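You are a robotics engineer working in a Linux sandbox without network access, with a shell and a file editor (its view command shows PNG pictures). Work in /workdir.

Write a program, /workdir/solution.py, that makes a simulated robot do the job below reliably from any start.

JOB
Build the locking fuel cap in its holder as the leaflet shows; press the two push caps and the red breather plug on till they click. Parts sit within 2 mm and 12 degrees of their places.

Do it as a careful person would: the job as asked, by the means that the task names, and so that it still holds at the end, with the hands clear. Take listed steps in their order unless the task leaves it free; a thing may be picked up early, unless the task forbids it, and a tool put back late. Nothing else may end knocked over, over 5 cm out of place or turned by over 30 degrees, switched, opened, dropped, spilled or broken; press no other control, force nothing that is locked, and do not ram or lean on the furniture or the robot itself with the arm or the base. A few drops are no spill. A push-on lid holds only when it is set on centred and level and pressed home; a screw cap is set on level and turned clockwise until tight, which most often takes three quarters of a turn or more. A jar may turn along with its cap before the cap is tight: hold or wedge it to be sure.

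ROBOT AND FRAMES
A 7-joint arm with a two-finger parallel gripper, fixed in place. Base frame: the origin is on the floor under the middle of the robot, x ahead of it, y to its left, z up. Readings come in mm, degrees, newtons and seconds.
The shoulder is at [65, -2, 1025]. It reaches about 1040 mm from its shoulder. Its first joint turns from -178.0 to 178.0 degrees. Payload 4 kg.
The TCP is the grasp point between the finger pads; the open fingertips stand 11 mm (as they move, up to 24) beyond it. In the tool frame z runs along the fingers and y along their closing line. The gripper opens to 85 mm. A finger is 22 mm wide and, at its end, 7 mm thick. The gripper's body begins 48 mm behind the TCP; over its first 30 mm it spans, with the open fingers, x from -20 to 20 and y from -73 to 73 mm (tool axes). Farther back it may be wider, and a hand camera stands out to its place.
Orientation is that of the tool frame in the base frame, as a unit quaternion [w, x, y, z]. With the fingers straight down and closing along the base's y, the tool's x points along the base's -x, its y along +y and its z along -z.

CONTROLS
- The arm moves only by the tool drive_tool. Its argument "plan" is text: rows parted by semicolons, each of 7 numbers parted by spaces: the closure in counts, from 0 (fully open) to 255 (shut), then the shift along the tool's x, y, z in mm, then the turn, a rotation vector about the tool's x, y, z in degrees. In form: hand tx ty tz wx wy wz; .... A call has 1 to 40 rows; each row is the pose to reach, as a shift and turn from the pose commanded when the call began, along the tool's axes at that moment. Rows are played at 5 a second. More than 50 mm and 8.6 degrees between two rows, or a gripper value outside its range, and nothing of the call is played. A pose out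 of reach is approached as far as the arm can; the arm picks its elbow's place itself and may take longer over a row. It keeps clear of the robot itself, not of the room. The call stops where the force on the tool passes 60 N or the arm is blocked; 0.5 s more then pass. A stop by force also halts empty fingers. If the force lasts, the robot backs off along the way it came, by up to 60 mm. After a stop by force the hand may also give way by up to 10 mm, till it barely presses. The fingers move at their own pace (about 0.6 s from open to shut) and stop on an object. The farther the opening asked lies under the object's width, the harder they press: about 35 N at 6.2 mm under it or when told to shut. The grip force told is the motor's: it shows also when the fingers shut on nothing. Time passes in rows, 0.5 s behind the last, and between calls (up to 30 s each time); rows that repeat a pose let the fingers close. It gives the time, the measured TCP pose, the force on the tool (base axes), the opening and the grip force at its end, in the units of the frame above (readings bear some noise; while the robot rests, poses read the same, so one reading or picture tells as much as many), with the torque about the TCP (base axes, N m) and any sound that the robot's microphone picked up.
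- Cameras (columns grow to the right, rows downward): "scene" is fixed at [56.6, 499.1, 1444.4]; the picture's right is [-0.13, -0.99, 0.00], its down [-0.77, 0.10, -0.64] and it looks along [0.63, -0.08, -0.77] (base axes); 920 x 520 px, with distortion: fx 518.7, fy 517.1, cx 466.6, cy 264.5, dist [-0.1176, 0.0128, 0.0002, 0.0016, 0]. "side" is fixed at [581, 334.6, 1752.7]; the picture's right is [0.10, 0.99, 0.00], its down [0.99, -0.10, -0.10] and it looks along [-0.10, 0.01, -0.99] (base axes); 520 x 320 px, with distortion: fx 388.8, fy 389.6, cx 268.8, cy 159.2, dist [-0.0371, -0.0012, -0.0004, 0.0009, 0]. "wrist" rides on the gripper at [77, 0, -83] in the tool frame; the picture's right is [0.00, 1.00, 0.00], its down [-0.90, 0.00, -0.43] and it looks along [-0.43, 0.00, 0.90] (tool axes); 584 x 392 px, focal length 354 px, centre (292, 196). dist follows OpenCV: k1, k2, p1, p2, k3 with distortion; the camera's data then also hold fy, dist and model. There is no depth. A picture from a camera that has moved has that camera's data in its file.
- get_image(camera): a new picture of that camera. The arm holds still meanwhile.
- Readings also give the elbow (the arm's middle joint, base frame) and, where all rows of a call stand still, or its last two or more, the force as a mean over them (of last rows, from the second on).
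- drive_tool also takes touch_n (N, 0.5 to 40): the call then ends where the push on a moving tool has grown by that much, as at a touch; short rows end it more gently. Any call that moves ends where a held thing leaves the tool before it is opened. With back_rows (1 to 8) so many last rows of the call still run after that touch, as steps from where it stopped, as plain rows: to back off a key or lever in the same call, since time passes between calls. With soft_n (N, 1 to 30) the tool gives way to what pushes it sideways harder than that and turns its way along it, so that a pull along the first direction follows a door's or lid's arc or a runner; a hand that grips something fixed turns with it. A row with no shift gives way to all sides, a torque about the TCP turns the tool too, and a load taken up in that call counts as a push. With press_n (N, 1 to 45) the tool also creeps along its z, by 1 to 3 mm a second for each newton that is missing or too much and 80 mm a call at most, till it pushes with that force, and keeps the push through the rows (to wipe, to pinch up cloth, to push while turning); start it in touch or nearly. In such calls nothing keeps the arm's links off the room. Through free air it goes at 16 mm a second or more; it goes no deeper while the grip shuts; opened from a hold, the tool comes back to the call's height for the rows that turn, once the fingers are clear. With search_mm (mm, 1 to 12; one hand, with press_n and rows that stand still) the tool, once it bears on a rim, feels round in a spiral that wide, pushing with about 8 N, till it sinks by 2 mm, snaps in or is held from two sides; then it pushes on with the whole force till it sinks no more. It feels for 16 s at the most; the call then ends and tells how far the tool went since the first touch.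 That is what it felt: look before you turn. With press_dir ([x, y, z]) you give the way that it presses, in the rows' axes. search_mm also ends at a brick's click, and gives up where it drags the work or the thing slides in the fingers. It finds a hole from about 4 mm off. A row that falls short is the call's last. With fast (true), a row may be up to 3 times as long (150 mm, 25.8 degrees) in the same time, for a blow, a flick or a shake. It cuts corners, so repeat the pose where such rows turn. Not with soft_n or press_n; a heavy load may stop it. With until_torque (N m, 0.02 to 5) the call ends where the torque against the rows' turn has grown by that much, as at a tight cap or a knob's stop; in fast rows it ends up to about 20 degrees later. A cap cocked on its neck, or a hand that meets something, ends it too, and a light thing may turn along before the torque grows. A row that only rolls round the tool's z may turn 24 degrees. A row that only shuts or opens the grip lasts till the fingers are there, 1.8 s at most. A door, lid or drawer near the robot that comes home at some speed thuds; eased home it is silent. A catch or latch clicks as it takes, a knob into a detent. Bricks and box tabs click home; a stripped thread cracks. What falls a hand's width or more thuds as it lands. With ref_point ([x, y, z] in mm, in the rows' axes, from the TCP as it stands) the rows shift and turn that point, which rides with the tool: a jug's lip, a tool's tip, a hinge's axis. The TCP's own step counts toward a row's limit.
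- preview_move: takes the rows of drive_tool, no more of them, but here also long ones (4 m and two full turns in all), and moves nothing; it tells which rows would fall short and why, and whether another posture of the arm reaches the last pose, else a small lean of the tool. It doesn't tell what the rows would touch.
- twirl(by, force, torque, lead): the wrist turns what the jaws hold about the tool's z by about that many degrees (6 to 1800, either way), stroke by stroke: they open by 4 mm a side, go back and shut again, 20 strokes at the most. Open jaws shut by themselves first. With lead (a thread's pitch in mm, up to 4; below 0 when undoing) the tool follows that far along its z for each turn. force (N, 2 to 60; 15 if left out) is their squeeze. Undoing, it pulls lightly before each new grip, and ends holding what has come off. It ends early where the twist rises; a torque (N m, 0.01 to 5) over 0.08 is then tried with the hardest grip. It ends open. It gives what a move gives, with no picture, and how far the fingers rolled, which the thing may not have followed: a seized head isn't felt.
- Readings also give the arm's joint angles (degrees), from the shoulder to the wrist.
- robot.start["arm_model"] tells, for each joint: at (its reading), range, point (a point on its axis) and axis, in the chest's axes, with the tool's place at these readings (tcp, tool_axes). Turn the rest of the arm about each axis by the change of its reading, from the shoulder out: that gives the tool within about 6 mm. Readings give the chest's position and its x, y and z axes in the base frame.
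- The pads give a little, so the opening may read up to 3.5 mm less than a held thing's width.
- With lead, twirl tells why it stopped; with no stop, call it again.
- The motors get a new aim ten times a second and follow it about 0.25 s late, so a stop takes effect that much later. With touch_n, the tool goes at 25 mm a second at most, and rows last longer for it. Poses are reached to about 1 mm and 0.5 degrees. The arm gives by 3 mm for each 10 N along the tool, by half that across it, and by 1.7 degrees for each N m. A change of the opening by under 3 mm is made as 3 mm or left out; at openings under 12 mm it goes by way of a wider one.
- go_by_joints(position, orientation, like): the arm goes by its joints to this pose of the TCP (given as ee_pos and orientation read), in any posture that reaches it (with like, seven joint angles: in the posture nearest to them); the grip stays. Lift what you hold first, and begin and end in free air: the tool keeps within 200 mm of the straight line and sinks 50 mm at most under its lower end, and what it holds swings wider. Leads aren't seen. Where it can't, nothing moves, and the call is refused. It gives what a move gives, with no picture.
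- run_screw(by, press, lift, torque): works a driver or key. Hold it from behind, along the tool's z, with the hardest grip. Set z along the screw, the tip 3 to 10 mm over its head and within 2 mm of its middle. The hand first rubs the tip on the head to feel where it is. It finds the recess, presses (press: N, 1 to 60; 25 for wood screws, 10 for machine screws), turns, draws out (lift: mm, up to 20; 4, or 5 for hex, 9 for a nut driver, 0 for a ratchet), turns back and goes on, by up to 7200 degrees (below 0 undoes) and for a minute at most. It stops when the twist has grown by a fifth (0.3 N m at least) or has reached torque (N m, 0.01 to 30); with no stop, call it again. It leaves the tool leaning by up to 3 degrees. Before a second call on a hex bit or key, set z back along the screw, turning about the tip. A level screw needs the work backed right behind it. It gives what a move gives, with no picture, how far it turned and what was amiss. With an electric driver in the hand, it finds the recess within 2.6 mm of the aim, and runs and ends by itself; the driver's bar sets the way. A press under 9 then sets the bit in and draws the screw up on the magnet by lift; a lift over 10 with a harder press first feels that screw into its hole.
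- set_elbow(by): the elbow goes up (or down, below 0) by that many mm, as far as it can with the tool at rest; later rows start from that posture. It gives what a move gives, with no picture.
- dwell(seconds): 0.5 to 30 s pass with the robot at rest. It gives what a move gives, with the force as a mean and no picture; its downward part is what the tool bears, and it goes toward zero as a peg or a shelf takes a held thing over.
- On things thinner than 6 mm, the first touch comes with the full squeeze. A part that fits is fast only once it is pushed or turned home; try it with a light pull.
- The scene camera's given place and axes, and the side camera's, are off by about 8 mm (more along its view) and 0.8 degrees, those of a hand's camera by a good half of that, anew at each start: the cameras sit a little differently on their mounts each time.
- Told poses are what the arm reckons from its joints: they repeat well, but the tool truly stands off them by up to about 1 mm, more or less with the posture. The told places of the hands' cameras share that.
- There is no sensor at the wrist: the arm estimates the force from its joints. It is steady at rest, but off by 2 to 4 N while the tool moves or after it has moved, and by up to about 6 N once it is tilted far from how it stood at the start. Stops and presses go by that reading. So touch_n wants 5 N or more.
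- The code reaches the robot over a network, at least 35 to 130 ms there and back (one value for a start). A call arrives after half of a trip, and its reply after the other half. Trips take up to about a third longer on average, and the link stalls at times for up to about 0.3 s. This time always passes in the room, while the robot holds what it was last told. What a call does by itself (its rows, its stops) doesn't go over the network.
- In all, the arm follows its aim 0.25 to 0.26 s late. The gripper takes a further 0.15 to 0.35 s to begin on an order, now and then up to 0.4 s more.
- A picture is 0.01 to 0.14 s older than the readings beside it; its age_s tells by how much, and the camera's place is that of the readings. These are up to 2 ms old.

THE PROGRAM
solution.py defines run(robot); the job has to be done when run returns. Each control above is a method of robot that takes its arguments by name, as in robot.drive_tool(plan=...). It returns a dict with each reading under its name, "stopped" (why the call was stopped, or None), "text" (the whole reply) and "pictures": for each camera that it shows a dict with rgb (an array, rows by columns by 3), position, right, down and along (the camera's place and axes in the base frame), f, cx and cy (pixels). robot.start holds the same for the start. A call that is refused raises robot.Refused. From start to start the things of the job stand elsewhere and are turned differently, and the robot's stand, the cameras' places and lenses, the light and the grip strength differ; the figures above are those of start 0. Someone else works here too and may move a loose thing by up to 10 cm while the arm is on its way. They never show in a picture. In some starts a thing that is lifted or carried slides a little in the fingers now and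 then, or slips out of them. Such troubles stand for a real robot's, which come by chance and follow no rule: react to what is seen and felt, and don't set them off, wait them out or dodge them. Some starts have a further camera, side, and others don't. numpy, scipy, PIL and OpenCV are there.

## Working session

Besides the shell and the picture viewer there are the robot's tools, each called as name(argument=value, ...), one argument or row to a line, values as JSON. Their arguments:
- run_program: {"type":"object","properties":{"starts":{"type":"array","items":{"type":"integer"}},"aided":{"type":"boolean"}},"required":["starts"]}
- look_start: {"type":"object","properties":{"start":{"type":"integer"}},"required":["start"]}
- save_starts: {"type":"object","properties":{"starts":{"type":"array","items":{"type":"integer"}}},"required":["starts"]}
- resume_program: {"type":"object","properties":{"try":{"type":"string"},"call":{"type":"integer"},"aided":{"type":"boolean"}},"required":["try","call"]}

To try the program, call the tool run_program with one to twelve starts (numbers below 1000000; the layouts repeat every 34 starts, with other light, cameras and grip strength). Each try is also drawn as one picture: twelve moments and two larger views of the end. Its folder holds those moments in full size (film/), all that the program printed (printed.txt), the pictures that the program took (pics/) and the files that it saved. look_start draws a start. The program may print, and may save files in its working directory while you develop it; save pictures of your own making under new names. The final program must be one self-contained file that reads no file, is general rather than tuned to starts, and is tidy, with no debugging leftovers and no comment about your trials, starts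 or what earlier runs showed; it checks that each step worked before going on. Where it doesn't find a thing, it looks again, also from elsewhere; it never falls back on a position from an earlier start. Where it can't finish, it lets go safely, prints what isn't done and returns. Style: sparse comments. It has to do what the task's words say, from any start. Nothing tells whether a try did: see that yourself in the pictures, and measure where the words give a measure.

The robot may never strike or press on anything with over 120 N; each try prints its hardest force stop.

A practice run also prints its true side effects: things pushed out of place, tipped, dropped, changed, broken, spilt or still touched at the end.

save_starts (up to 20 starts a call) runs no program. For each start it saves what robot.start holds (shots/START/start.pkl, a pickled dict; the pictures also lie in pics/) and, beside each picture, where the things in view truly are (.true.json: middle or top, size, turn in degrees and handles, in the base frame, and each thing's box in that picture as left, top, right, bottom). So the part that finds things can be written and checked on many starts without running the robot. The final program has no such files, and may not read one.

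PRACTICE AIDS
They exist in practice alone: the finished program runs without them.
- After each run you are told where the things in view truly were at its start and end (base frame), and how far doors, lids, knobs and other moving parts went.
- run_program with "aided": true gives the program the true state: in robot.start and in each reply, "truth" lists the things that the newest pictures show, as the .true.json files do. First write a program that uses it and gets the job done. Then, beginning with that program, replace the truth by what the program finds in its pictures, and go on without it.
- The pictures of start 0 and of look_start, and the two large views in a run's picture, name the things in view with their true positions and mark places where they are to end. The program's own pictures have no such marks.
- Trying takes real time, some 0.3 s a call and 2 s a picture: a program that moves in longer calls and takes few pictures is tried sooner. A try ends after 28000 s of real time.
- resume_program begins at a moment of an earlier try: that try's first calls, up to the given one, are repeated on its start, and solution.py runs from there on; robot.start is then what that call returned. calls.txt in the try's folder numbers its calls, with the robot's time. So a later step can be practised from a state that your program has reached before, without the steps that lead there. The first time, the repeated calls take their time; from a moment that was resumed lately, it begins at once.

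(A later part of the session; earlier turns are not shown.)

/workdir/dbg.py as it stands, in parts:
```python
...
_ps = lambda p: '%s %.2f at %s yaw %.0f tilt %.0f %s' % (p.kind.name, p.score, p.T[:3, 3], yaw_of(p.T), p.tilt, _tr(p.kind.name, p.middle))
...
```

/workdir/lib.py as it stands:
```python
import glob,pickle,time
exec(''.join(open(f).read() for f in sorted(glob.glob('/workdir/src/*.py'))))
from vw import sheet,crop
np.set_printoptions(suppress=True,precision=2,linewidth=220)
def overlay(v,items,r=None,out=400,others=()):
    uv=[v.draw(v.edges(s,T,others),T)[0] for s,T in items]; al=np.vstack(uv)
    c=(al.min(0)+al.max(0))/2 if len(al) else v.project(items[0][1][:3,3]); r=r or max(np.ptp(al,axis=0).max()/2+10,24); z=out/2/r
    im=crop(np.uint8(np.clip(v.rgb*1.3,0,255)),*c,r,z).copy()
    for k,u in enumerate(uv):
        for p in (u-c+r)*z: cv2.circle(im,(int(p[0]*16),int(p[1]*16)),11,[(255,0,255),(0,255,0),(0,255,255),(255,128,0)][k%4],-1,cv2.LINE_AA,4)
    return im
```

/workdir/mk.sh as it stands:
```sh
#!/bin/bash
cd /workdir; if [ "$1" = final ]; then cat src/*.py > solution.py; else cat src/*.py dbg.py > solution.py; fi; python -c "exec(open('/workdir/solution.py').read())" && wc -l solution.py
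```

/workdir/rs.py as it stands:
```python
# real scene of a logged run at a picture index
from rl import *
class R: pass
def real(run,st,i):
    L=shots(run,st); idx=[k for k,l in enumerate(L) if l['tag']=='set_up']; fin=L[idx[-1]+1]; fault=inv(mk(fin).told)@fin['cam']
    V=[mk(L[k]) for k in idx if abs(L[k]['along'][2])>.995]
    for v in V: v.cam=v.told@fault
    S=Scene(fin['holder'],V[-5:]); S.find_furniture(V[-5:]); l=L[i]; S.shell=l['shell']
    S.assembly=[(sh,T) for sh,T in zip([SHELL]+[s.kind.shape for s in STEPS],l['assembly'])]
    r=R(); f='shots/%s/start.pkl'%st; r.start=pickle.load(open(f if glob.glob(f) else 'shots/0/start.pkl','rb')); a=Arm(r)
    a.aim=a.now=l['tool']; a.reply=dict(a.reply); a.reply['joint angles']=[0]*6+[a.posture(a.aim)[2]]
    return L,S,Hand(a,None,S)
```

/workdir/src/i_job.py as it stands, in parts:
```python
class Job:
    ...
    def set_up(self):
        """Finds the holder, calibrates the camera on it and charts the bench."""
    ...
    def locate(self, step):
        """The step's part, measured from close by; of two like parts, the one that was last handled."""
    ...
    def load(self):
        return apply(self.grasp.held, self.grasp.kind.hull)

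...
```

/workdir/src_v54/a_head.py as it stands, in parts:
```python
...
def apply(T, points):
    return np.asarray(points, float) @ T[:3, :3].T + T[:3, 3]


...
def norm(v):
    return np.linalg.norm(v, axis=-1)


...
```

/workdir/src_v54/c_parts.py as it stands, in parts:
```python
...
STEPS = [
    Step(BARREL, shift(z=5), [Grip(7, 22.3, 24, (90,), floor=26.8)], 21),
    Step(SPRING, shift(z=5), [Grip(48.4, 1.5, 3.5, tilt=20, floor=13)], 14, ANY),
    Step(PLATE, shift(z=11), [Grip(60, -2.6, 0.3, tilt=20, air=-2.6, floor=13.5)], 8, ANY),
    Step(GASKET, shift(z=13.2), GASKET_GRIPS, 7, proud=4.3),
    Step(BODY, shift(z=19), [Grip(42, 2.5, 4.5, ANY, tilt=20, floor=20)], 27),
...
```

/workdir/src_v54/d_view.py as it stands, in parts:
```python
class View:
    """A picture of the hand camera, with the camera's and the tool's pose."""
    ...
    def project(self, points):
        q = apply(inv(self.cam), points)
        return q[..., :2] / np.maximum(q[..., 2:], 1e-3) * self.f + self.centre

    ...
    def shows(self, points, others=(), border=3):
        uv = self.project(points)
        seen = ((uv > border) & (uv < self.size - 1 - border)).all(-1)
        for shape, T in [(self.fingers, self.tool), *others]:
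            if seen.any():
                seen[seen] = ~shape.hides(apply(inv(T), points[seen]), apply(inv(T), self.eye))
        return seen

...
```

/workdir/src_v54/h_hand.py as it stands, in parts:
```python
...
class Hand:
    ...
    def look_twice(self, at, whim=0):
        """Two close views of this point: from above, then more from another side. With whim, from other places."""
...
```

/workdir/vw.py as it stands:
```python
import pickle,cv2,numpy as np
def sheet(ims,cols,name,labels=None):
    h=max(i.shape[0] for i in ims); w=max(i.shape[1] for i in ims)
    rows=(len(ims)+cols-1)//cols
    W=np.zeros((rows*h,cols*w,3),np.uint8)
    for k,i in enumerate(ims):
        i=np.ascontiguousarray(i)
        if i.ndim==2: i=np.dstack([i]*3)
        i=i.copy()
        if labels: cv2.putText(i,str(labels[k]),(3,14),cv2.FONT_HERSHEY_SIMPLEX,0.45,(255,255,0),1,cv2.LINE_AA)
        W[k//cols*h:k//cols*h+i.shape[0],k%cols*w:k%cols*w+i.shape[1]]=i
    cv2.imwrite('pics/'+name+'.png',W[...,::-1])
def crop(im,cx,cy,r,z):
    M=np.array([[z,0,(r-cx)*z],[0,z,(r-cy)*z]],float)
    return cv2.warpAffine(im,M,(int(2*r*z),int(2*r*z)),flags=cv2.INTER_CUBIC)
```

run_program(
  starts=[1000,1001,1002,1003,1004,1005,1006,1007,1008,1009,1010,1011],
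)

```text
start 1000: the program ran to its end; ended at 684 s after 425 calls; force stops 0; side effects: none; picture: runs/054_start1000/film.png
truly, at the start (base frame, mm): fuel cap barrel middle [340.0, 326.0, 755.0], turned -103.0 degrees; seal spring middle [472.0, 584.0, 763.0], turned -102.0 degrees; seal plate middle [452.0, 490.0, 761.0], turned -102.0 degrees; rubber gasket middle [378.0, 604.0, 762.0], turned -102.0 degrees; latch body middle [607.0, 522.0, 749.0], turned 143.0 degrees; drive cam middle [574.0, 277.0, 745.0], turned 88.0 degrees; brass latch middle [476.0, 123.0, 757.0], turned -82.0 degrees; brass latch middle [476.0, 65.0, 757.0], turned -96.0 degrees; latch cover middle [530.0, 150.0, 761.0], turned -80.0 degrees; push cap middle [676.0, -47.0, 745.0], turned 7.0 degrees; push cap middle [548.0, -45.0, 745.0], turned 5.0 degrees; breather plug middle [610.0, 4.0, 746.0], turned 117.0 degrees; latch board middle [478.0, 95.0, 751.0], turned -90.0 degrees; fuel cap shell middle [498.0, 310.0, 771.0], turned -90.0 degrees
truly, at the end (base frame, mm): fuel cap barrel middle [498.0, 310.0, 768.0], turned -92.0 degrees; seal spring middle [498.0, 311.0, 756.0], turned -125.0 degrees; seal plate middle [498.0, 311.0, 760.0], turned -119.0 degrees; rubber gasket middle [498.0, 311.0, 764.0], turned -178.0 degrees; latch body middle [498.0, 310.0, 776.0], turned 89.0 degrees; brass latch middle [498.0, 293.0, 779.0], turned -91.0 degrees; brass latch middle [498.0, 328.0, 779.0], turned 89.0 degrees; latch cover middle [498.0, 311.0, 786.0], turned -91.0 degrees; push cap middle [484.0, 311.0, 792.0], turned 22.0 degrees; push cap middle [513.0, 310.0, 792.0], turned 4.0 degrees; breather plug middle [498.0, 311.0, 790.0], turned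 114.0 degrees; fuel cap shell middle [498.0, 311.0, 771.0], turned -91.0 degrees; latch board middle [478.0, 95.0, 751.0], turned -90.0 degrees; leaflet middle [794.0, 340.0, 873.0], turned -99.0 degrees; ring board middle [415.0, 547.0, 751.0], turned -102.0 degrees
The fuel cap is built.

start 1001: the program ran to its end; ended at 702 s after 443 calls; force stops 0; side effects: none; picture: runs/054_start1001/film.png
truly, at the start (base frame, mm): fuel cap barrel middle [514.0, 68.0, 767.0], turned 31.0 degrees; seal spring middle [286.0, 525.0, 763.0], turned -74.0 degrees; seal plate middle [313.0, 433.0, 761.0], turned -74.0 degrees; rubber gasket middle [194.0, 498.0, 762.0], turned -74.0 degrees; latch body middle [564.0, 396.0, 749.0], turned 38.0 degrees; drive cam middle [538.0, 442.0, 745.0], turned 27.0 degrees; brass latch middle [541.0, 170.0, 757.0], turned -35.0 degrees; brass latch middle [583.0, 130.0, 757.0], turned -49.0 degrees; latch cover middle [558.0, 228.0, 761.0], turned -33.0 degrees; push cap middle [543.0, 330.0, 753.0], turned 175.0 degrees; push cap middle [465.0, 495.0, 745.0], turned 66.0 degrees; breather plug middle [417.0, 297.0, 746.0], turned 150.0 degrees; ring board middle [254.0, 466.0, 751.0], turned -74.0 degrees; fuel cap shell middle [486.0, 359.0, 771.0], turned -45.0 degrees
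truly, at the end (base frame, mm): fuel cap barrel middle [487.0, 360.0, 768.0], turned 133.0 degrees; seal spring middle [487.0, 360.0, 756.0], turned -99.0 degrees; seal plate middle [487.0, 360.0, 760.0], turned -105.0 degrees; rubber gasket middle [487.0, 360.0, 764.0], turned -87.0 degrees; latch body middle [487.0, 360.0, 776.0], turned -46.0 degrees; drive cam middle [486.0, 360.0, 779.0], turned -48.0 degrees; brass latch middle [475.0, 372.0, 779.0], turned 133.0 degrees; brass latch middle [498.0, 348.0, 779.0], turned -45.0 degrees; latch cover middle [487.0, 360.0, 786.0], turned 134.0 degrees; push cap middle [497.0, 370.0, 792.0], turned -125.0 degrees; push cap middle [476.0, 349.0, 792.0], turned 67.0 degrees; breather plug middle [487.0, 360.0, 790.0], turned 150.0 degrees; fuel cap shell middle [487.0, 360.0, 771.0], turned -46.0 degrees; leaflet middle [619.0, 578.0, 873.0], turned -53.0 degrees; latch board middle [562.0, 153.0, 751.0], turned -43.0 degrees; ring board middle [254.0, 465.0, 751.0], turned -74.0 degrees
The fuel cap is built.

start 1002: the program ran to its end; ended at 780 s after 489 calls; force stops 0; side effects: none; picture: runs/054_start1002/film.png
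truly, at the start (base frame, mm): fuel cap barrel middle [747.0, 32.0, 767.0], turned -103.0 degrees; seal spring middle [418.0, 417.0, 763.0], turned -43.0 degrees; seal plate middle [489.0, 351.0, 761.0], turned -43.0 degrees; rubber gasket middle [353.0, 347.0, 762.0], turned -43.0 degrees; latch body middle [364.0, 515.0, 749.0], turned -44.0 degrees; drive cam middle [698.0, 194.0, 757.0], turned -56.0 degrees; brass latch middle [740.0, 163.0, 757.0], turned -35.0 degrees; brass latch middle [782.0, 122.0, 757.0], turned -49.0 degrees; latch cover middle [757.0, 220.0, 761.0], turned -33.0 degrees; push cap middle [834.0, 214.0, 746.0], turned 138.0 degrees; push cap middle [648.0, -62.0, 745.0], turned -110.0 degrees; breather plug middle [756.0, -28.0, 746.0], turned 131.0 degrees; fuel cap shell middle [593.0, 253.0, 771.0], turned -45.0 degrees; ring board middle [421.0, 349.0, 751.0], turned -43.0 degrees; latch board middle [762.0, 145.0, 751.0], turned -43.0 degrees
truly, at the end (base frame, mm): fuel cap barrel middle [593.0, 253.0, 768.0], turned -47.0 degrees; seal spring middle [593.0, 253.0, 756.0], turned -73.0 degrees; seal plate middle [593.0, 254.0, 760.0], turned -58.0 degrees; rubber gasket middle [593.0, 253.0, 764.0], turned -87.0 degrees; latch body middle [593.0, 253.0, 776.0], turned -45.0 degrees; drive cam middle [593.0, 253.0, 779.0], turned -45.0 degrees; brass latch middle [605.0, 241.0, 779.0], turned -45.0 degrees; brass latch middle [580.0, 266.0, 779.0], turned 135.0 degrees; latch cover middle [593.0, 253.0, 786.0], turned -45.0 degrees; push cap middle [603.0, 264.0, 792.0], turned -122.0 degrees; push cap middle [583.0, 243.0, 792.0], turned -65.0 degrees; breather plug middle [593.0, 253.0, 790.0], turned 176.0 degrees;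 fuel cap shell middle [593.0, 253.0, 771.0], turned -45.0 degrees; latch board middle [761.0, 145.0, 751.0], turned -43.0 degrees; ring board middle [421.0, 349.0, 751.0], turned -43.0 degrees; leaflet middle [838.0, 406.0, 873.0], turned -38.0 degrees
The fuel cap is built.

start 1003: the program ran to its end; ended at 989 s after 625 calls; force stops 0; side effects: none; picture: runs/054_start1003/film.png
truly, at the start (base frame, mm): fuel cap barrel middle [666.0, 173.0, 767.0], turned -22.0 degrees; seal spring middle [376.0, 605.0, 763.0], turned -49.0 degrees; seal plate middle [439.0, 532.0, 761.0], turned -49.0 degrees; rubber gasket middle [303.0, 543.0, 762.0], turned -49.0 degrees; latch body middle [233.0, 617.0, 749.0], turned -12.0 degrees; drive cam middle [793.0, 138.0, 745.0], turned -65.0 degrees; brass latch middle [674.0, 298.0, 757.0], turned -39.0 degrees; brass latch middle [713.0, 256.0, 757.0], turned -53.0 degrees; latch cover middle [695.0, 355.0, 761.0], turned -37.0 degrees; push cap middle [606.0, 487.0, 745.0], turned -113.0 degrees; push cap middle [548.0, 265.0, 745.0], turned -126.0 degrees; breather plug middle [507.0, 278.0, 746.0], turned 59.0 degrees; ring board middle [371.0, 538.0, 751.0], turned -49.0 degrees; fuel cap shell middle [522.0, 395.0, 771.0], turned -45.0 degrees
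truly, at the end (base frame, mm): fuel cap barrel middle [522.0, 395.0, 768.0], turned -46.0 degrees; seal spring middle [522.0, 395.0, 756.0], turned -65.0 degrees; seal plate middle [522.0, 394.0, 760.0], turned -65.0 degrees; rubber gasket middle [523.0, 396.0, 764.0], turned -64.0 degrees; latch body middle [522.0, 395.0, 776.0], turned 134.0 degrees; drive cam middle [522.0, 395.0, 779.0], turned -46.0 degrees; brass latch middle [510.0, 407.0, 779.0], turned 135.0 degrees; brass latch middle [534.0, 383.0, 779.0], turned -47.0 degrees; latch cover middle [522.0, 395.0, 786.0], turned -46.0 degrees; push cap middle [512.0, 385.0, 792.0], turned -98.0 degrees; push cap middle [533.0, 405.0, 792.0], turned 96.0 degrees; breather plug middle [522.0, 395.0, 790.0], turned 71.0 degrees; fuel cap shell middle [522.0, 395.0, 771.0], turned -45.0 degrees; latch board middle [694.0, 279.0, 751.0], turned -47.0 degrees; ring board middle [371.0, 538.0, 751.0], turned -49.0 degrees; leaflet middle [774.0, 542.0, 873.0], turned -44.0 degrees
Trying again, as a part slipped out.
Trying again, as the latch didn't come up.
Trying again, as a part slipped out.
Trying again, as a part slipped out.
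The fuel cap is built.

start 1004: the program ran to its end; ended at 736 s after 477 calls; force stops 0; side effects: none; picture: runs/054_start1004/film.png
truly, at the start (base frame, mm): fuel cap barrel middle [384.0, 296.0, 755.0], turned -98.0 degrees; seal spring middle [264.0, 491.0, 763.0], turned -29.0 degrees; seal plate middle [348.0, 444.0, 761.0], turned -29.0 degrees; rubber gasket middle [217.0, 407.0, 762.0], turned -29.0 degrees; latch body middle [394.0, 545.0, 749.0], turned 115.0 degrees; drive cam middle [702.0, -13.0, 745.0], turned -127.0 degrees; brass latch middle [600.0, 152.0, 757.0], turned -35.0 degrees; brass latch middle [642.0, 113.0, 757.0], turned -49.0 degrees; latch cover middle [616.0, 210.0, 761.0], turned -33.0 degrees; push cap middle [552.0, 180.0, 757.0], turned 178.0 degrees; push cap middle [470.0, 66.0, 745.0], turned -64.0 degrees; breather plug middle [608.0, 302.0, 746.0], turned -5.0 degrees; ring board middle [282.0, 425.0, 751.0], turned -29.0 degrees; fuel cap shell middle [486.0, 288.0, 771.0], turned -45.0 degrees; leaflet middle [654.0, 535.0, 873.0], turned -51.0 degrees
truly, at the end (base frame, mm): fuel cap barrel middle [487.0, 289.0, 768.0], turned -44.0 degrees; seal spring middle [487.0, 289.0, 756.0], turned -60.0 degrees; seal plate middle [487.0, 289.0, 760.0], turned -44.0 degrees; rubber gasket middle [487.0, 289.0, 764.0], turned -15.0 degrees; latch body middle [487.0, 289.0, 776.0], turned 134.0 degrees; drive cam middle [487.0, 289.0, 779.0], turned -43.0 degrees; brass latch middle [474.0, 301.0, 779.0], turned 135.0 degrees; brass latch middle [499.0, 277.0, 779.0], turned -46.0 degrees; latch cover middle [487.0, 289.0, 786.0], turned -45.0 degrees; push cap middle [497.0, 299.0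, 792.0], turned -153.0 degrees; push cap middle [476.0, 279.0, 792.0], turned -19.0 degrees; breather plug middle [487.0, 289.0, 790.0], turned 10.0 degrees; fuel cap shell middle [487.0, 289.0, 771.0], turned -45.0 degrees; latch board middle [621.0, 135.0, 751.0], turned -43.0 degrees; ring board middle [282.0, 425.0, 751.0], turned -29.0 degrees; leaflet middle [654.0, 535.0, 873.0], turned -51.0 degrees
Trying again, as the barrel has moved in the fingers.
Trying again, as the latch didn't come up.
The fuel cap is built.

start 1005: the program ran to its end; ended at 751 s after 472 calls; force stops 0; side effects: none; picture: runs/054_start1005/film.png
truly, at the start (base frame, mm): fuel cap barrel middle [465.0, 327.0, 755.0], turned 96.0 degrees; seal spring middle [289.0, 596.0, 763.0], turned -38.0 degrees; seal plate middle [364.0, 537.0, 761.0], turned -38.0 degrees; rubber gasket middle [229.0, 521.0, 762.0], turned -38.0 degrees; latch body middle [535.0, 501.0, 749.0], turned 166.0 degrees; drive cam middle [628.0, 196.0, 757.0], turned 100.0 degrees; brass latch middle [578.0, 181.0, 757.0], turned -12.0 degrees; brass latch middle [632.0, 161.0, 757.0], turned -26.0 degrees; latch cover middle [571.0, 241.0, 761.0], turned -10.0 degrees; push cap middle [673.0, 405.0, 745.0], turned -168.0 degrees; push cap middle [845.0, 350.0, 745.0], turned -126.0 degrees; breather plug middle [672.0, 92.0, 758.0], turned 39.0 degrees; ring board middle [297.0, 529.0, 751.0], turned -38.0 degrees
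truly, at the end (base frame, mm): fuel cap barrel middle [522.0, 395.0, 768.0], turned 134.0 degrees; seal spring middle [523.0, 395.0, 756.0], turned -57.0 degrees; seal plate middle [522.0, 395.0, 760.0], turned -53.0 degrees; rubber gasket middle [523.0, 395.0, 764.0], turned -54.0 degrees; latch body middle [522.0, 395.0, 776.0], turned -45.0 degrees; brass latch middle [509.0, 407.0, 779.0], turned 136.0 degrees; brass latch middle [534.0, 383.0, 779.0], turned -45.0 degrees; latch cover middle [522.0, 395.0, 786.0], turned -45.0 degrees; push cap middle [532.0, 405.0, 792.0], turned 43.0 degrees; push cap middle [512.0, 384.0, 792.0], turned -49.0 degrees; breather plug middle [522.0, 395.0, 790.0], turned 71.0 degrees; fuel cap shell middle [522.0, 395.0, 771.0], turned -45.0 degrees; latch board middle [605.0, 173.0, 751.0], turned -20.0 degrees; leaflet middle [703.0, 607.0, 873.0], turned -51.0 degrees; ring board middle [297.0, 529.0, 751.0], turned -38.0 degrees
The fuel cap is built.

start 1006: the program ran to its end; ended at 732 s after 458 calls; force stops 0; side effects: none; picture: runs/054_start1006/film.png
truly, at the start (base frame, mm): fuel cap barrel middle [458.0, 324.0, 755.0], turned -20.0 degrees; seal spring middle [311.0, 473.0, 763.0], turned -41.0 degrees; seal plate middle [384.0, 410.0, 761.0], turned -41.0 degrees; rubber gasket middle [248.0, 400.0, 762.0], turned -41.0 degrees; latch body middle [471.0, 401.0, 749.0], turned 73.0 degrees; drive cam middle [562.0, 39.0, 757.0], turned -93.0 degrees; brass latch middle [642.0, 51.0, 757.0], turned -43.0 degrees; brass latch middle [678.0, 5.0, 757.0], turned -57.0 degrees; latch cover middle [666.0, 106.0, 761.0], turned -41.0 degrees; push cap middle [817.0, 107.0,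 745.0], turned 60.0 degrees; push cap middle [493.0, 129.0, 745.0], turned 18.0 degrees; breather plug middle [740.0, 159.0, 746.0], turned -88.0 degrees; latch board middle [661.0, 30.0, 751.0], turned -51.0 degrees
truly, at the end (base frame, mm): fuel cap barrel middle [522.0, 254.0, 768.0], turned -46.0 degrees; seal spring middle [522.0, 254.0, 756.0], turned -72.0 degrees; seal plate middle [522.0, 254.0, 760.0], turned -70.0 degrees; rubber gasket middle [523.0, 254.0, 764.0], turned -100.0 degrees; latch body middle [522.0, 254.0, 776.0], turned -45.0 degrees; drive cam middle [522.0, 253.0, 779.0], turned -46.0 degrees; brass latch middle [510.0, 266.0, 779.0], turned 136.0 degrees; brass latch middle [535.0, 242.0, 779.0], turned -45.0 degrees; latch cover middle [522.0, 254.0, 786.0], turned 136.0 degrees; push cap middle [512.0, 243.0, 792.0], turned 92.0 degrees; push cap middle [532.0, 264.0, 792.0], turned 49.0 degrees; breather plug middle [522.0, 254.0, 790.0], turned -58.0 degrees; fuel cap shell middle [522.0, 253.0, 771.0], turned -45.0 degrees; latch board middle [661.0, 30.0, 751.0], turned -51.0 degrees; ring board middle [316.0, 405.0, 751.0], turned -41.0 degrees; leaflet middle [698.0, 492.0, 873.0], turned -33.0 degrees
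The fuel cap is built.

start 1007: the program ran to its end; ended at 718 s after 447 calls; force stops 0; side effects: none; picture: runs/054_start1007/film.png
truly, at the start (base frame, mm): fuel cap barrel middle [374.0, 227.0, 755.0], turned -157.0 degrees; seal spring middle [315.0, 444.0, 763.0], turned -46.0 degrees; seal plate middle [382.0, 375.0, 761.0], turned -46.0 degrees; rubber gasket middle [246.0, 378.0, 762.0], turned -46.0 degrees; latch body middle [298.0, 592.0, 749.0], turned -63.0 degrees; drive cam middle [663.0, 61.0, 757.0], turned 144.0 degrees; brass latch middle [588.0, 107.0, 757.0], turned -54.0 degrees; brass latch middle [615.0, 56.0, 757.0], turned -68.0 degrees; latch cover middle [623.0, 156.0, 761.0], turned -52.0 degrees; push cap middle [549.0, 316.0, 745.0], turned 140.0 degrees; push cap middle [402.0, 196.0, 745.0], turned 75.0 degrees; breather plug middle [630.0, 287.0, 746.0], turned 114.0 degrees; fuel cap shell middle [486.0, 288.0, 771.0], turned -45.0 degrees; ring board middle [314.0, 376.0, 751.0], turned -46.0 degrees; latch board middle [603.0, 83.0, 751.0], turned -62.0 degrees; leaflet middle [773.0, 417.0, 873.0], turned -35.0 degrees
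truly, at the end (base frame, mm): fuel cap barrel middle [487.0, 289.0, 768.0], turned 136.0 degrees; seal spring middle [487.0, 289.0, 756.0], turned -69.0 degrees; seal plate middle [487.0, 289.0, 760.0], turned -62.0 degrees; rubber gasket middle [487.0, 289.0, 764.0], turned -105.0 degrees; latch body middle [487.0, 289.0, 776.0], turned 135.0 degrees; drive cam middle [486.0, 289.0, 779.0], turned 136.0 degrees; brass latch middle [475.0, 301.0, 779.0], turned 135.0 degrees; brass latch middle [499.0, 277.0, 779.0], turned -46.0 degrees; latch cover middle [487.0, 289.0, 786.0], turned -45.0 degrees; push cap middle [477.0, 278.0, 792.0], turned 139.0 degrees; push cap middle [497.0, 299.0, 792.0], turned 90.0 degrees; breather plug middle [487.0, 289.0, 790.0], turned 145.0 degrees; fuel cap shell middle [487.0, 289.0, 771.0], turned -45.0 degrees; ring board middle [314.0, 376.0, 751.0], turned -46.0 degrees; latch board middle [603.0, 83.0, 751.0], turned -62.0 degrees; leaflet middle [773.0, 417.0, 873.0], turned -35.0 degrees
Trying again, as a part slipped out.
The fuel cap is built.

start 1008: the program ran to its end; ended at 818 s after 356 calls; force stops 0; side effects: none; picture: runs/054_start1008/film.png
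truly, at the start (base frame, mm): fuel cap barrel middle [678.0, 251.0, 747.0], turned 128.0 degrees; seal spring middle [196.0, 552.0, 763.0], turned -37.0 degrees; seal plate middle [273.0, 495.0, 761.0], turned -37.0 degrees; rubber gasket middle [139.0, 475.0, 762.0], turned -37.0 degrees; latch body middle [389.0, 444.0, 753.0], turned 151.0 degrees; drive cam middle [590.0, 129.0, 757.0], turned -36.0 degrees; brass latch middle [556.0, 231.0, 757.0], turned -50.0 degrees; brass latch middle [587.0, 181.0, 757.0], turned -64.0 degrees; latch cover middle [587.0, 282.0, 761.0], turned -48.0 degrees; push cap middle [556.0, 428.0, 745.0], turned -87.0 degrees; push cap middle [688.0, 318.0, 745.0], turned 118.0 degrees; breather plug middle [582.0, 60.0, 746.0], turned 59.0 degrees; fuel cap shell middle [451.0, 395.0, 771.0], turned -45.0 degrees; ring board middle [206.0, 485.0, 751.0], turned -37.0 degrees; latch board middle [573.0, 208.0, 751.0], turned -58.0 degrees
truly, at the end (base frame, mm): fuel cap barrel middle [451.0, 395.0, 768.0], turned -46.0 degrees; seal spring middle [452.0, 395.0, 756.0], turned -67.0 degrees; seal plate middle [452.0, 394.0, 760.0], turned -67.0 degrees; rubber gasket middle [452.0, 395.0, 764.0], turned -94.0 degrees; latch body middle [391.0, 524.0, 761.0], turned 62.0 degrees; drive cam middle [590.0, 129.0, 757.0], turned -36.0 degrees; brass latch middle [556.0, 231.0, 757.0], turned -50.0 degrees; brass latch middle [587.0, 181.0, 757.0], turned -64.0 degrees; latch cover middle [587.0, 282.0, 761.0], turned -48.0 degrees; push cap middle [556.0, 428.0, 745.0], turned -87.0 degrees; push cap middle [688.0, 318.0, 745.0], turned 118.0 degrees; breather plug middle [582.0, 60.0, 746.0], turned 59.0 degrees; ring board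 middle [206.0, 485.0, 751.0], turned -37.0 degrees
Stopped, as the body wasn't found. Not fitted: body, cam, latch, latch, cover, cap, cap, plug.

start 1009: the program ran to its end; ended at 764 s after 467 calls; force stops 0; side effects: none; picture: runs/054_start1009/film.png
truly, at the start (base frame, mm): fuel cap barrel middle [728.0, 289.0, 755.0], turned 40.0 degrees; seal spring middle [389.0, 423.0, 763.0], turned -18.0 degrees; seal plate middle [480.0, 394.0, 761.0], turned -18.0 degrees; rubber gasket middle [359.0, 332.0, 762.0], turned -18.0 degrees; latch body middle [402.0, 239.0, 749.0], turned -132.0 degrees; drive cam middle [605.0, 157.0, 745.0], turned 95.0 degrees; brass latch middle [709.0, 109.0, 757.0], turned -36.0 degrees; brass latch middle [750.0, 68.0, 757.0], turned -50.0 degrees; latch cover middle [727.0, 166.0, 761.0], turned -34.0 degrees; push cap middle [815.0, -37.0, 745.0], turned -173.0 degrees; push cap middle [637.0, 5.0, 745.0], turned -114.0 degrees; breather plug middle [673.0, 96.0, 758.0], turned -132.0 degrees; fuel cap shell middle [593.0, 253.0, 771.0], turned -45.0 degrees; latch board middle [730.0, 91.0, 751.0], turned -44.0 degrees; ring board middle [420.0, 363.0, 751.0], turned -18.0 degrees; leaflet middle [767.0, 469.0, 873.0], turned -44.0 degrees
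truly, at the end (base frame, mm): fuel cap barrel middle [593.0, 253.0, 768.0], turned -47.0 degrees; seal spring middle [593.0, 254.0, 756.0], turned -50.0 degrees; seal plate middle [593.0, 253.0, 760.0], turned -34.0 degrees; rubber gasket middle [594.0, 254.0, 764.0], turned -63.0 degrees; latch body middle [593.0, 253.0, 776.0], turned 134.0 degrees; drive cam middle [593.0, 253.0, 779.0], turned 133.0 degrees; brass latch middle [606.0, 241.0, 779.0], turned -45.0 degrees; brass latch middle [581.0, 265.0, 779.0], turned 134.0 degrees; latch cover middle [593.0, 254.0, 786.0], turned -46.0 degrees; push cap middle [583.0, 243.0, 792.0], turned -128.0 degrees; push cap middle [603.0, 263.0, 792.0], turned -84.0 degrees; breather plug middle [593.0, 254.0, 790.0], turned -103.0 degrees; fuel cap shell middle [593.0, 253.0, 771.0], turned -46.0 degrees; latch board middle [730.0, 91.0, 751.0], turned -44.0 degrees; ring board middle [420.0, 363.0, 751.0], turned -18.0 degrees; leaflet middle [767.0, 469.0, 873.0], turned -44.0 degrees
The fuel cap is built.

start 1010: the program ran to its end; ended at 845 s after 518 calls; force stops 0; side effects: none; picture: runs/054_start1010/film.png
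truly, at the start (base frame, mm): fuel cap barrel middle [654.0, 506.0, 755.0], turned 22.0 degrees; seal spring middle [341.0, 542.0, 763.0], turned -38.0 degrees; seal plate middle [416.0, 482.0, 761.0], turned -38.0 degrees; rubber gasket middle [281.0, 466.0, 762.0], turned -38.0 degrees; latch body middle [460.0, 380.0, 749.0], turned -136.0 degrees; drive cam middle [796.0, 361.0, 745.0], turned 101.0 degrees; brass latch middle [674.0, 282.0, 757.0], turned -37.0 degrees; brass latch middle [715.0, 241.0, 757.0], turned -51.0 degrees; latch cover middle [693.0, 339.0, 761.0], turned -35.0 degrees; push cap middle [532.0, 189.0, 745.0], turned -76.0 degrees; push cap middle [744.0, 100.0, 745.0], turned -40.0 degrees; breather plug middle [631.0, 301.0, 758.0], turned -54.0 degrees
truly, at the end (base frame, mm): fuel cap barrel middle [558.0, 430.0, 768.0], turned -45.0 degrees; seal spring middle [558.0, 430.0, 756.0], turned -60.0 degrees; seal plate middle [558.0, 430.0, 760.0], turned -54.0 degrees; rubber gasket middle [558.0, 431.0, 764.0], turned -84.0 degrees; latch body middle [558.0, 430.0, 776.0], turned -45.0 degrees; drive cam middle [558.0, 430.0, 779.0], turned 135.0 degrees; brass latch middle [546.0, 442.0, 779.0], turned 134.0 degrees; brass latch middle [570.0, 418.0, 779.0], turned -45.0 degrees; latch cover middle [558.0, 430.0, 786.0], turned -45.0 degrees; push cap middle [568.0, 441.0, 792.0], turned -60.0 degrees; push cap middle [547.0, 420.0, 792.0], turned -18.0 degrees; breather plug middle [558.0, 430.0, 790.0], turned -38.0 degrees; fuel cap shell middle [558.0, 430.0, 771.0], turned -45.0 degrees; latch board middle [695.0, 264.0, 751.0], turned -45.0 degrees; ring board middle [349.0, 474.0, 751.0], turned -38.0 degrees; leaflet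 middle [781.0, 605.0, 873.0], turned -34.0 degrees
Trying again, as the cap isn't where it was.
The fuel cap is built.

start 1011: the program ran to its end; ended at 704 s after 435 calls; force stops 0; side effects: none; picture: runs/054_start1011/film.png
truly, at the start (base frame, mm): fuel cap barrel middle [636.0, 299.0, 755.0], turned -20.0 degrees; seal spring middle [235.0, 595.0, 763.0], turned -24.0 degrees; seal plate middle [323.0, 556.0, 761.0], turned -24.0 degrees; rubber gasket middle [196.0, 507.0, 762.0], turned -24.0 degrees; latch body middle [435.0, 460.0, 749.0], turned -179.0 degrees; drive cam middle [372.0, 249.0, 745.0], turned 7.0 degrees; brass latch middle [489.0, 126.0, 757.0], turned -6.0 degrees; brass latch middle [545.0, 111.0, 757.0], turned -20.0 degrees; latch cover middle [476.0, 184.0, 761.0], turned -4.0 degrees; push cap middle [511.0, 452.0, 745.0], turned 153.0 degrees; push cap middle [561.0, 355.0, 745.0], turned -25.0 degrees; breather plug middle [535.0, 178.0, 758.0], turned 142.0 degrees; ring board middle [260.0, 532.0, 751.0], turned -24.0 degrees; fuel cap shell middle [416.0, 359.0, 771.0], turned -45.0 degrees
truly, at the end (base frame, mm): fuel cap barrel middle [416.0, 359.0, 768.0], turned 135.0 degrees; seal spring middle [416.0, 360.0, 756.0], turned -52.0 degrees; seal plate middle [416.0, 360.0, 760.0], turned -52.0 degrees; rubber gasket middle [417.0, 360.0, 764.0], turned -67.0 degrees; latch body middle [416.0, 359.0, 776.0], turned -43.0 degrees; brass latch middle [404.0, 371.0, 779.0], turned 136.0 degrees; brass latch middle [429.0, 348.0, 779.0], turned -44.0 degrees; latch cover middle [416.0, 360.0, 786.0], turned 137.0 degrees; push cap middle [426.0, 370.0, 792.0], turned 21.0 degrees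; push cap middle [406.0, 349.0, 792.0], turned -84.0 degrees; breather plug middle [416.0, 360.0, 790.0], turned 173.0 degrees; fuel cap shell middle [416.0, 359.0, 771.0], turned -43.0 degrees; leaflet middle [586.0, 563.0, 873.0], turned -47.0 degrees; ring board middle [260.0, 532.0, 751.0], turned -24.0 degrees; latch board middle [517.0, 120.0, 751.0], turned -14.0 degrees
The fuel cap is built.
```

View /workdir/runs/054_start1008/film.png

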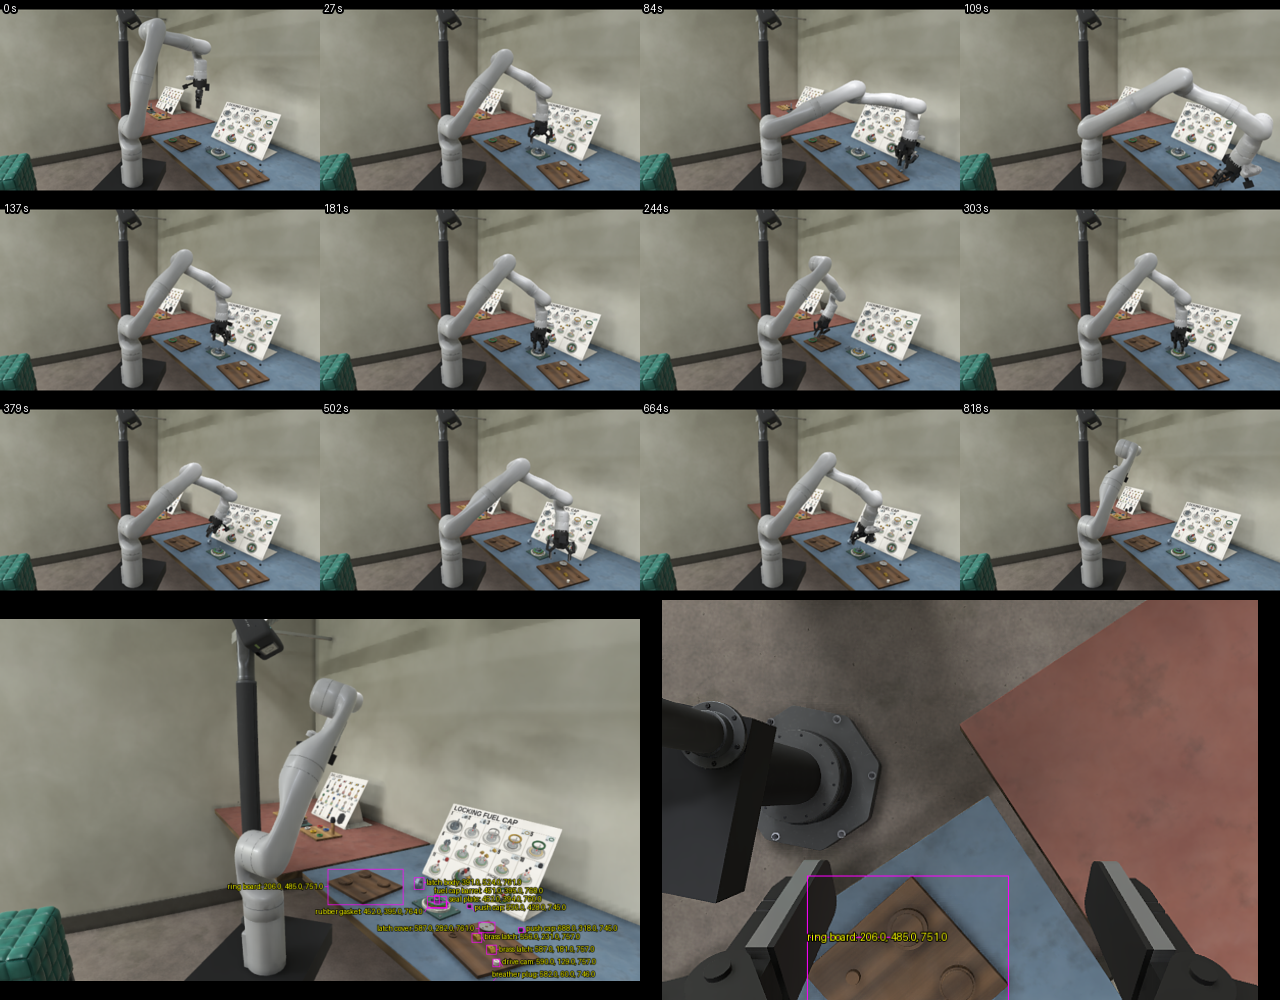

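```bash
cd /workdir && ls runs/054_start1008 runs/054_start1008/pics | head -30; ls runs/054_start1008/pics | wc -l; ls -d runs/*start22 runs/*start124; tail -5 runs/054_start1008/calls.txt | cut -c1-200
```

```text
runs/054_start1008:
calls.txt
film
film.png
pics
printed.txt
solution.py

runs/054_start1008/pics:
000_scene.json
000_scene.png
000_side.json
000_side.png
000_wrist.json
000_wrist.png
001_wrist.json
001_wrist.png
007_wrist.json
007_wrist.png
009_wrist.json
009_wrist.png
012_wrist.json
012_wrist.png
014_wrist.json
014_wrist.png
016_wrist.json
016_wrist.png
018_wrist.json
018_wrist.png
021_wrist.json
248
runs/020_start22
runs/021_start22
runs/030_start22
runs/050_start124
352 813.2 s drive_tool
353 813.2 s get_image
354 814.6 s drive_tool
355 816.0 s drive_tool
356 818.1 s drive_tool
```

```bash
cd /workdir && cat runs/054_start1008/pics/012_wrist.json; echo; cat > pw.py <<'E'
# pw.py dir x,y,z[/x,y,z] radius first last [every]: crops of the program's own pictures about a point
from lib import *
import sys, json
d=sys.argv[1]; P=np.array([float(x) for x in sys.argv[2].split(',')]); r=float(sys.argv[3]); ims=[]; names=[]
for f in sorted(glob.glob(d+'/pics/*_wrist.json')):
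    n=int(f.split('/')[-1].split('_')[0])
    if not int(sys.argv[4])<=n<=int(sys.argv[5]): continue
    c=json.load(open(f)); c['rgb']=cv2.imread(f[:-4]+'png')[...,::-1]
    v=View(c,85); uv=v.project(P)
    if not v.shows(P[None],border=10)[0]: continue
    R=int(r*v.f/norm(P-v.eye)); ims.append(cv2.resize(crop(np.uint8(np.clip(v.rgb*1.2,0,255)),*uv,R,120/R),(240,240))); names.append(str(n))
e=int(sys.argv[6]) if len(sys.argv)>6 else 1
sheet(ims[::e][:24],6,'a',names[::e][:24]); print(names)
E
python pw.py runs/054_start1008 390,490,755 85 0 400 2
```

```text
{"position": [330.7, 517.7, 1129.7], "right": [0.4602, 0.8878, 0.0018], "down": [0.8878, -0.4602, 0.002], "along": [0.0027, 0.0006, -1.0], "f": 354.2, "cx": 292.0, "cy": 196.0, "age_s": 0.109}
['0', '1', '7', '12', '14', '21', '23', '28', '31', '76', '78', '90', '92', '98', '111', '123', '125', '129', '131', '143', '159', '162', '167', '179', '181', '191', '193', '217', '219', '222', '225', '229', '232', '244', '246', '250', '252', '259', '261', '267', '281', '316', '318', '328', '339', '341', '349', '355', '395']
```

View /workdir/pics/a.png

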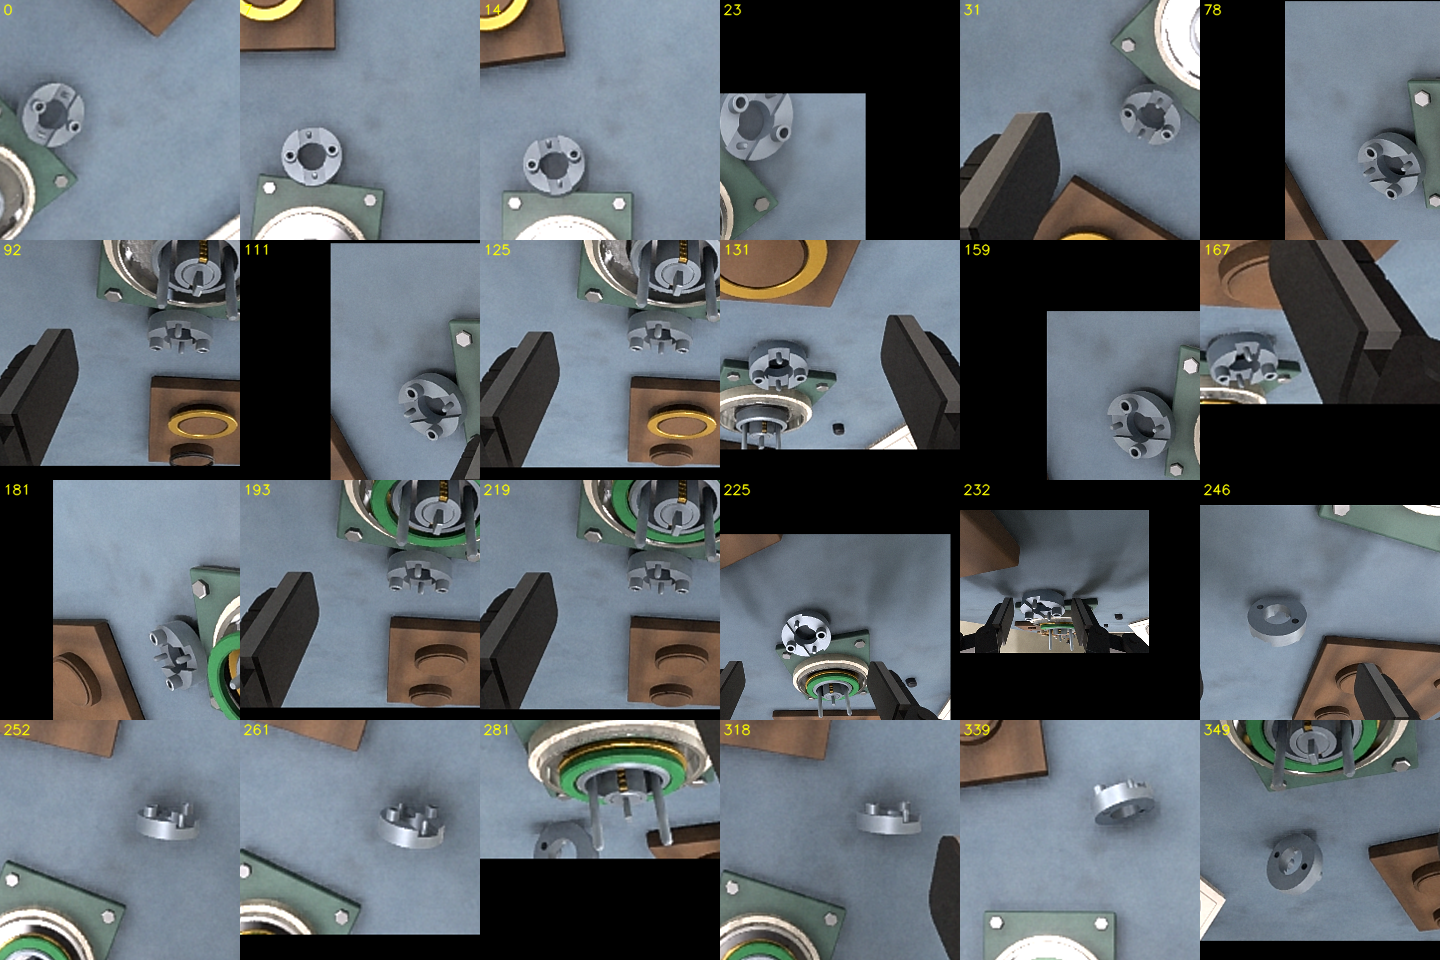

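```bash
cd /workdir && cat > x13.py <<'E'

_init2 = Job.__init__
def _in2(j, r): _init2(j, r); j.todo = [STEPS[4]] + [s for s in STEPS if s is not STEPS[4]]
def _build(j):
    j.set_up(); j.todo = [STEPS[4]] + [s for s in STEPS if s is not STEPS[4]]
    for k in range(4):
        j.hand.look_twice(apply(j.scene.shell, 25 * Z), 20 * k)
        print(_ps(j.locate(STEPS[4])))
Job.build = _build
E
./mk.sh; sed -n 220,240p runs/054_start1008/calls.txt | tr '\n' ';'; cat hu.py
```

```text
1920 solution.py
220 391.7 s drive_tool;221 391.8 s get_image;222 394.5 s drive_tool;223 394.6 s get_image;224 396.6 s drive_tool;225 396.6 s get_image;226 398.6 s drive_tool;227 398.7 s get_image;228 400.7 s drive_tool;229 400.7 s get_image;230 403.4 s drive_tool;231 408.9 s drive_tool;232 408.9 s get_image;233 412.8 s drive_tool;234 412.8 s get_image;235 443.8 s drive_tool;236 446.8 s drive_tool;237 446.9 s get_image;238 450.7 s drive_tool;239 450.8 s get_image;240 462.6 s drive_tool;# offline hunt test: hu.py run:start:idx[:kind] ...   (idx = second view)
from rs import *
from ex import scene_of
from c7 import NAME
from multiprocessing import Pool
import os,lib; lib.BL=float(os.environ.get("BL",140)); cv2.setNumThreads(1)
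def one(c):
    run,st,i=c.split(':')[:3]; i=int(i); L=shots(run,st); ls=L[i-1:i+1]; V=[mk(l) for l in ls]; S=scene_of(ls[0]); k=KN[c.split(':')[3] if c.count(':')>2 else ls[0]['kind']]
    for t in {t['name']:t for l in L for t in l['truth'] or [] if 'board' in t['name']}.values(): S.flats.append((pose((*t['centre'][:2],S.bench),Z*t['yaw']),(95,95),BOARD_TOP))
    v,w=V; A=np.c_[v.cam[:3,2],-w.cam[:3,2]]; at=v.eye+v.cam[:3,2]*np.linalg.lstsq(A,w.eye-v.eye,rcond=None)[0][0]; part=Part(k,pose(at-k.middle)); t0=time.time()
    if S.over_shell(at): S.measure_shell(V); S.rng=np.random.default_rng(int(os.environ.get('SEED',0))); p=S.examine_seat(V,k,STEPS[len(S.assembly)-1].seats[0],STEPS[len(S.assembly)-1].depth) if os.environ.get('SEAT') else S.hunt(V,k,apply(S.shell,25*Z),48,21,S.screens(part,48),int(os.environ.get('EF',1)))
    else: p=S.examine(V,part)
    t0=time.time()-t0; o=S.screens(p); F=[x.focused(k,S.white,o) for x in V]; nov=np.mean([f.agreement(f.edges(k.shape,p.T,o),p.T) for f in F])
    tr=[t for l in ls for t in l['truth'] if NAME.get(t['name'])==k.name]; t=min(tr,key=lambda t:norm(t['centre']-p.middle)) if tr else None
    txt='%s %s %.2f nov %.2f lk %.2f d %s tilt %.0f/%s at %s %.0fs'%(c,k.name,p.score,nov,S.likeness(V,k,p.T),t and (t['centre']-p.middle).round(1),p.tilt,t and t['tilt'],t and apply(inv(S.shell),t['centre']).round(),t0)
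    return txt,[overlay(x,[(k.shape,p.T)],out=256,others=o) for x in V]
if __name__=='__main__':
    with Pool(2) as P: R=P.map(one,sys.argv[1:],1)
    print('\n'.join(r[0] for r in R)); sheet([im for r in R for im in r[1]],6,'a',[c for c in sys.argv[1:] for _ in (0,1)])
```

run_program(
  starts=[1008],
  aided=true,
)

```text
start 1008: the program ran to its end; ended at 807 s after 353 calls; force stops 0; side effects: none; picture: runs/055_start1008/film.png
truly, at the start (base frame, mm): fuel cap barrel middle [678.0, 251.0, 747.0], turned 128.0 degrees; seal spring middle [196.0, 552.0, 763.0], turned -37.0 degrees; seal plate middle [273.0, 495.0, 761.0], turned -37.0 degrees; rubber gasket middle [139.0, 475.0, 762.0], turned -37.0 degrees; latch body middle [389.0, 444.0, 753.0], turned 151.0 degrees; drive cam middle [590.0, 129.0, 757.0], turned -36.0 degrees; brass latch middle [556.0, 231.0, 757.0], turned -50.0 degrees; brass latch middle [587.0, 181.0, 757.0], turned -64.0 degrees; latch cover middle [587.0, 282.0, 761.0], turned -48.0 degrees; push cap middle [556.0, 428.0, 745.0], turned -87.0 degrees; push cap middle [688.0, 318.0, 745.0], turned 118.0 degrees; breather plug middle [582.0, 60.0, 746.0], turned 59.0 degrees; fuel cap shell middle [451.0, 395.0, 771.0], turned -45.0 degrees; ring board middle [206.0, 485.0, 751.0], turned -37.0 degrees; latch board middle [573.0, 208.0, 751.0], turned -58.0 degrees
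truly, at the end (base frame, mm): fuel cap barrel middle [451.0, 395.0, 768.0], turned -46.0 degrees; seal spring middle [451.0, 395.0, 756.0], turned -67.0 degrees; seal plate middle [452.0, 394.0, 760.0], turned -67.0 degrees; rubber gasket middle [452.0, 395.0, 764.0], turned -96.0 degrees; latch body middle [391.0, 525.0, 761.0], turned 61.0 degrees; drive cam middle [590.0, 129.0, 757.0], turned -36.0 degrees; brass latch middle [556.0, 231.0, 757.0], turned -50.0 degrees; brass latch middle [587.0, 181.0, 757.0], turned -64.0 degrees; latch cover middle [587.0, 282.0, 761.0], turned -48.0 degrees; push cap middle [556.0, 428.0, 745.0], turned -87.0 degrees; push cap middle [688.0, 318.0, 745.0], turned 118.0 degrees; breather plug middle [582.0, 60.0, 746.0], turned 59.0 degrees; ring board middle [206.0, 485.0, 751.0], turned -37.0 degrees
Stopped, as the body wasn't found. Not fitted: body, cam, latch, latch, cover, cap, cap, plug.
```

```bash
cd /workdir && awk '/======== 4/{f=1} f' runs/055_start1008/log.txt | grep -v " fit pic\| lag " | head -24 | cut -c1-200; grep -h -A3 "======== 4" runs/0[235]*start22/log.txt runs/050_start124/log.txt | grep "examine ->\|hunt ->" | cut -c1-180 | head
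```

```text
 186   298  advance ======== 4 body
 191   306     hunt -> body 0.53 at [388.84 445.01 755.45] yaw 110 tilt 167 TRUE d[-1.2  0.3  6. ] yaw 151.0 tilt 13 foot 739.0 pic 59
 191   306    examine -> body 0.53 at [388.84 445.01 755.45] yaw 110 tilt 167 TRUE d[-1.2  0.3  6. ] yaw 151.0 tilt 13 foot 739.0 pic 59
 191   306   relocate 
 191   306    take tilt 40 yaw -60 open 57 give 2.2 cost -20 swing 116 posture [69.4  87.51 40.74]
 196   324     . {'touch_n': 8} z 764.3 F [1.5, -1.0, -0.1] w 57.2  
 198   326      grip 33.0 -> w 42.0 f 30.7 z 764.6
 199   327    take -> w 42.0 f 30.7
 199   327    put_down 
 201   335     . {'touch_n': 7} z 771.0 F [0.5, -2.4, 3.3] w 42.0  
 205   340    put_down -> body 0.00 at [385.22 527.68 766.42] yaw -70 tilt 77 TRUE d[ -3.4 -79.2 -15.4] yaw 151.0 tilt 13 foot 739.0
 205   340  advance ======== 4 body
 210   350     hunt -> body 0.00 at [389.14 523.7  748.6 ] yaw 0 tilt 0 TRUE d[1.9 1.3 3.7] yaw 61.0 tilt 90 foot 732.0 pic 63
 210   350    examine -> body 0.14 at [389.15 523.7  739.95] yaw 124 tilt 0 TRUE d[ 1.9  1.3 12.4] yaw 61.0 tilt 90 foot 732.0 pic 63
 210   350    search_for ('body', 0)
 215   368    search_for -> []
 215   368    search_for ('body', 1)
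 226   382    search_for -> []
 226   382    rummage 
 231   393     examine_seat -> 0.17 d [-0.08 -0.52  0.24] tilt 1 pic 72 TRUE d[-60.3 130.2 -14.6] yaw 61.0 tilt 90 foot 732.0
 231   393     hunt -> body 0.22 at [468.28 396.79 814.61] yaw -132 tilt 151 TRUE d[-75.  124.6 -46.1] yaw 61.0 tilt 90 foot 732.0 pic 72
 236   431     hunt -> body 0.10 at [530.35 412.94 753.32] yaw 36 tilt 161 TRUE d[-138.5  114.7   15.9] yaw 61.0 tilt 90 foot 732.0 pic 74
 241   452     hunt -> body 0.85 at [586.85 282.65 760.72] yaw -39 tilt 175 TRUE d[-195.5  241.8    8.9] yaw 61.0 tilt 90 foot 732.0 pic 76
 246   474     hunt -> body 0.00 at [556.11 231.25 760.95] yaw 0 tilt 0 TRUE d[-165.1  293.8   -8.6] yaw 61.0 tilt 90 foot 732.0 pic 78
 367   551    examine -> body 0.72 at [390.2  443.17 744.58] yaw 151 tilt 13 TRUE d[ 0.1 -0.5 -0. ] yaw 151.0 tilt 13 foot 739.0 pic 110
 324   587     hunt -> body 0.70 at [390.07 442.61 744.46] yaw 151 tilt 13 TRUE d[0.2 0.  0.1] yaw 151.0 tilt 13 foot 739.0 pic 102
 324   587    examine -> body 0.70 at [390.07 442.61 744.46] yaw 151 tilt 13 TRUE d[0.2 0.  0.1] yaw 151.0 tilt 13 foot 739.0 pic 102
 369   683     hunt -> body 0.78 at [381.29 301.47 740.29] yaw -135 tilt 0 TRUE d[-0.3  0.5  0.1] yaw -135.0 tilt 0 foot 740.0 pic 116
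 369   683    examine -> body 0.78 at [381.25 301.39 739.98] yaw 45 tilt 0 TRUE d[-0.3  0.6  0.4] yaw -135.0 tilt 0 foot 740.0 pic 116
```

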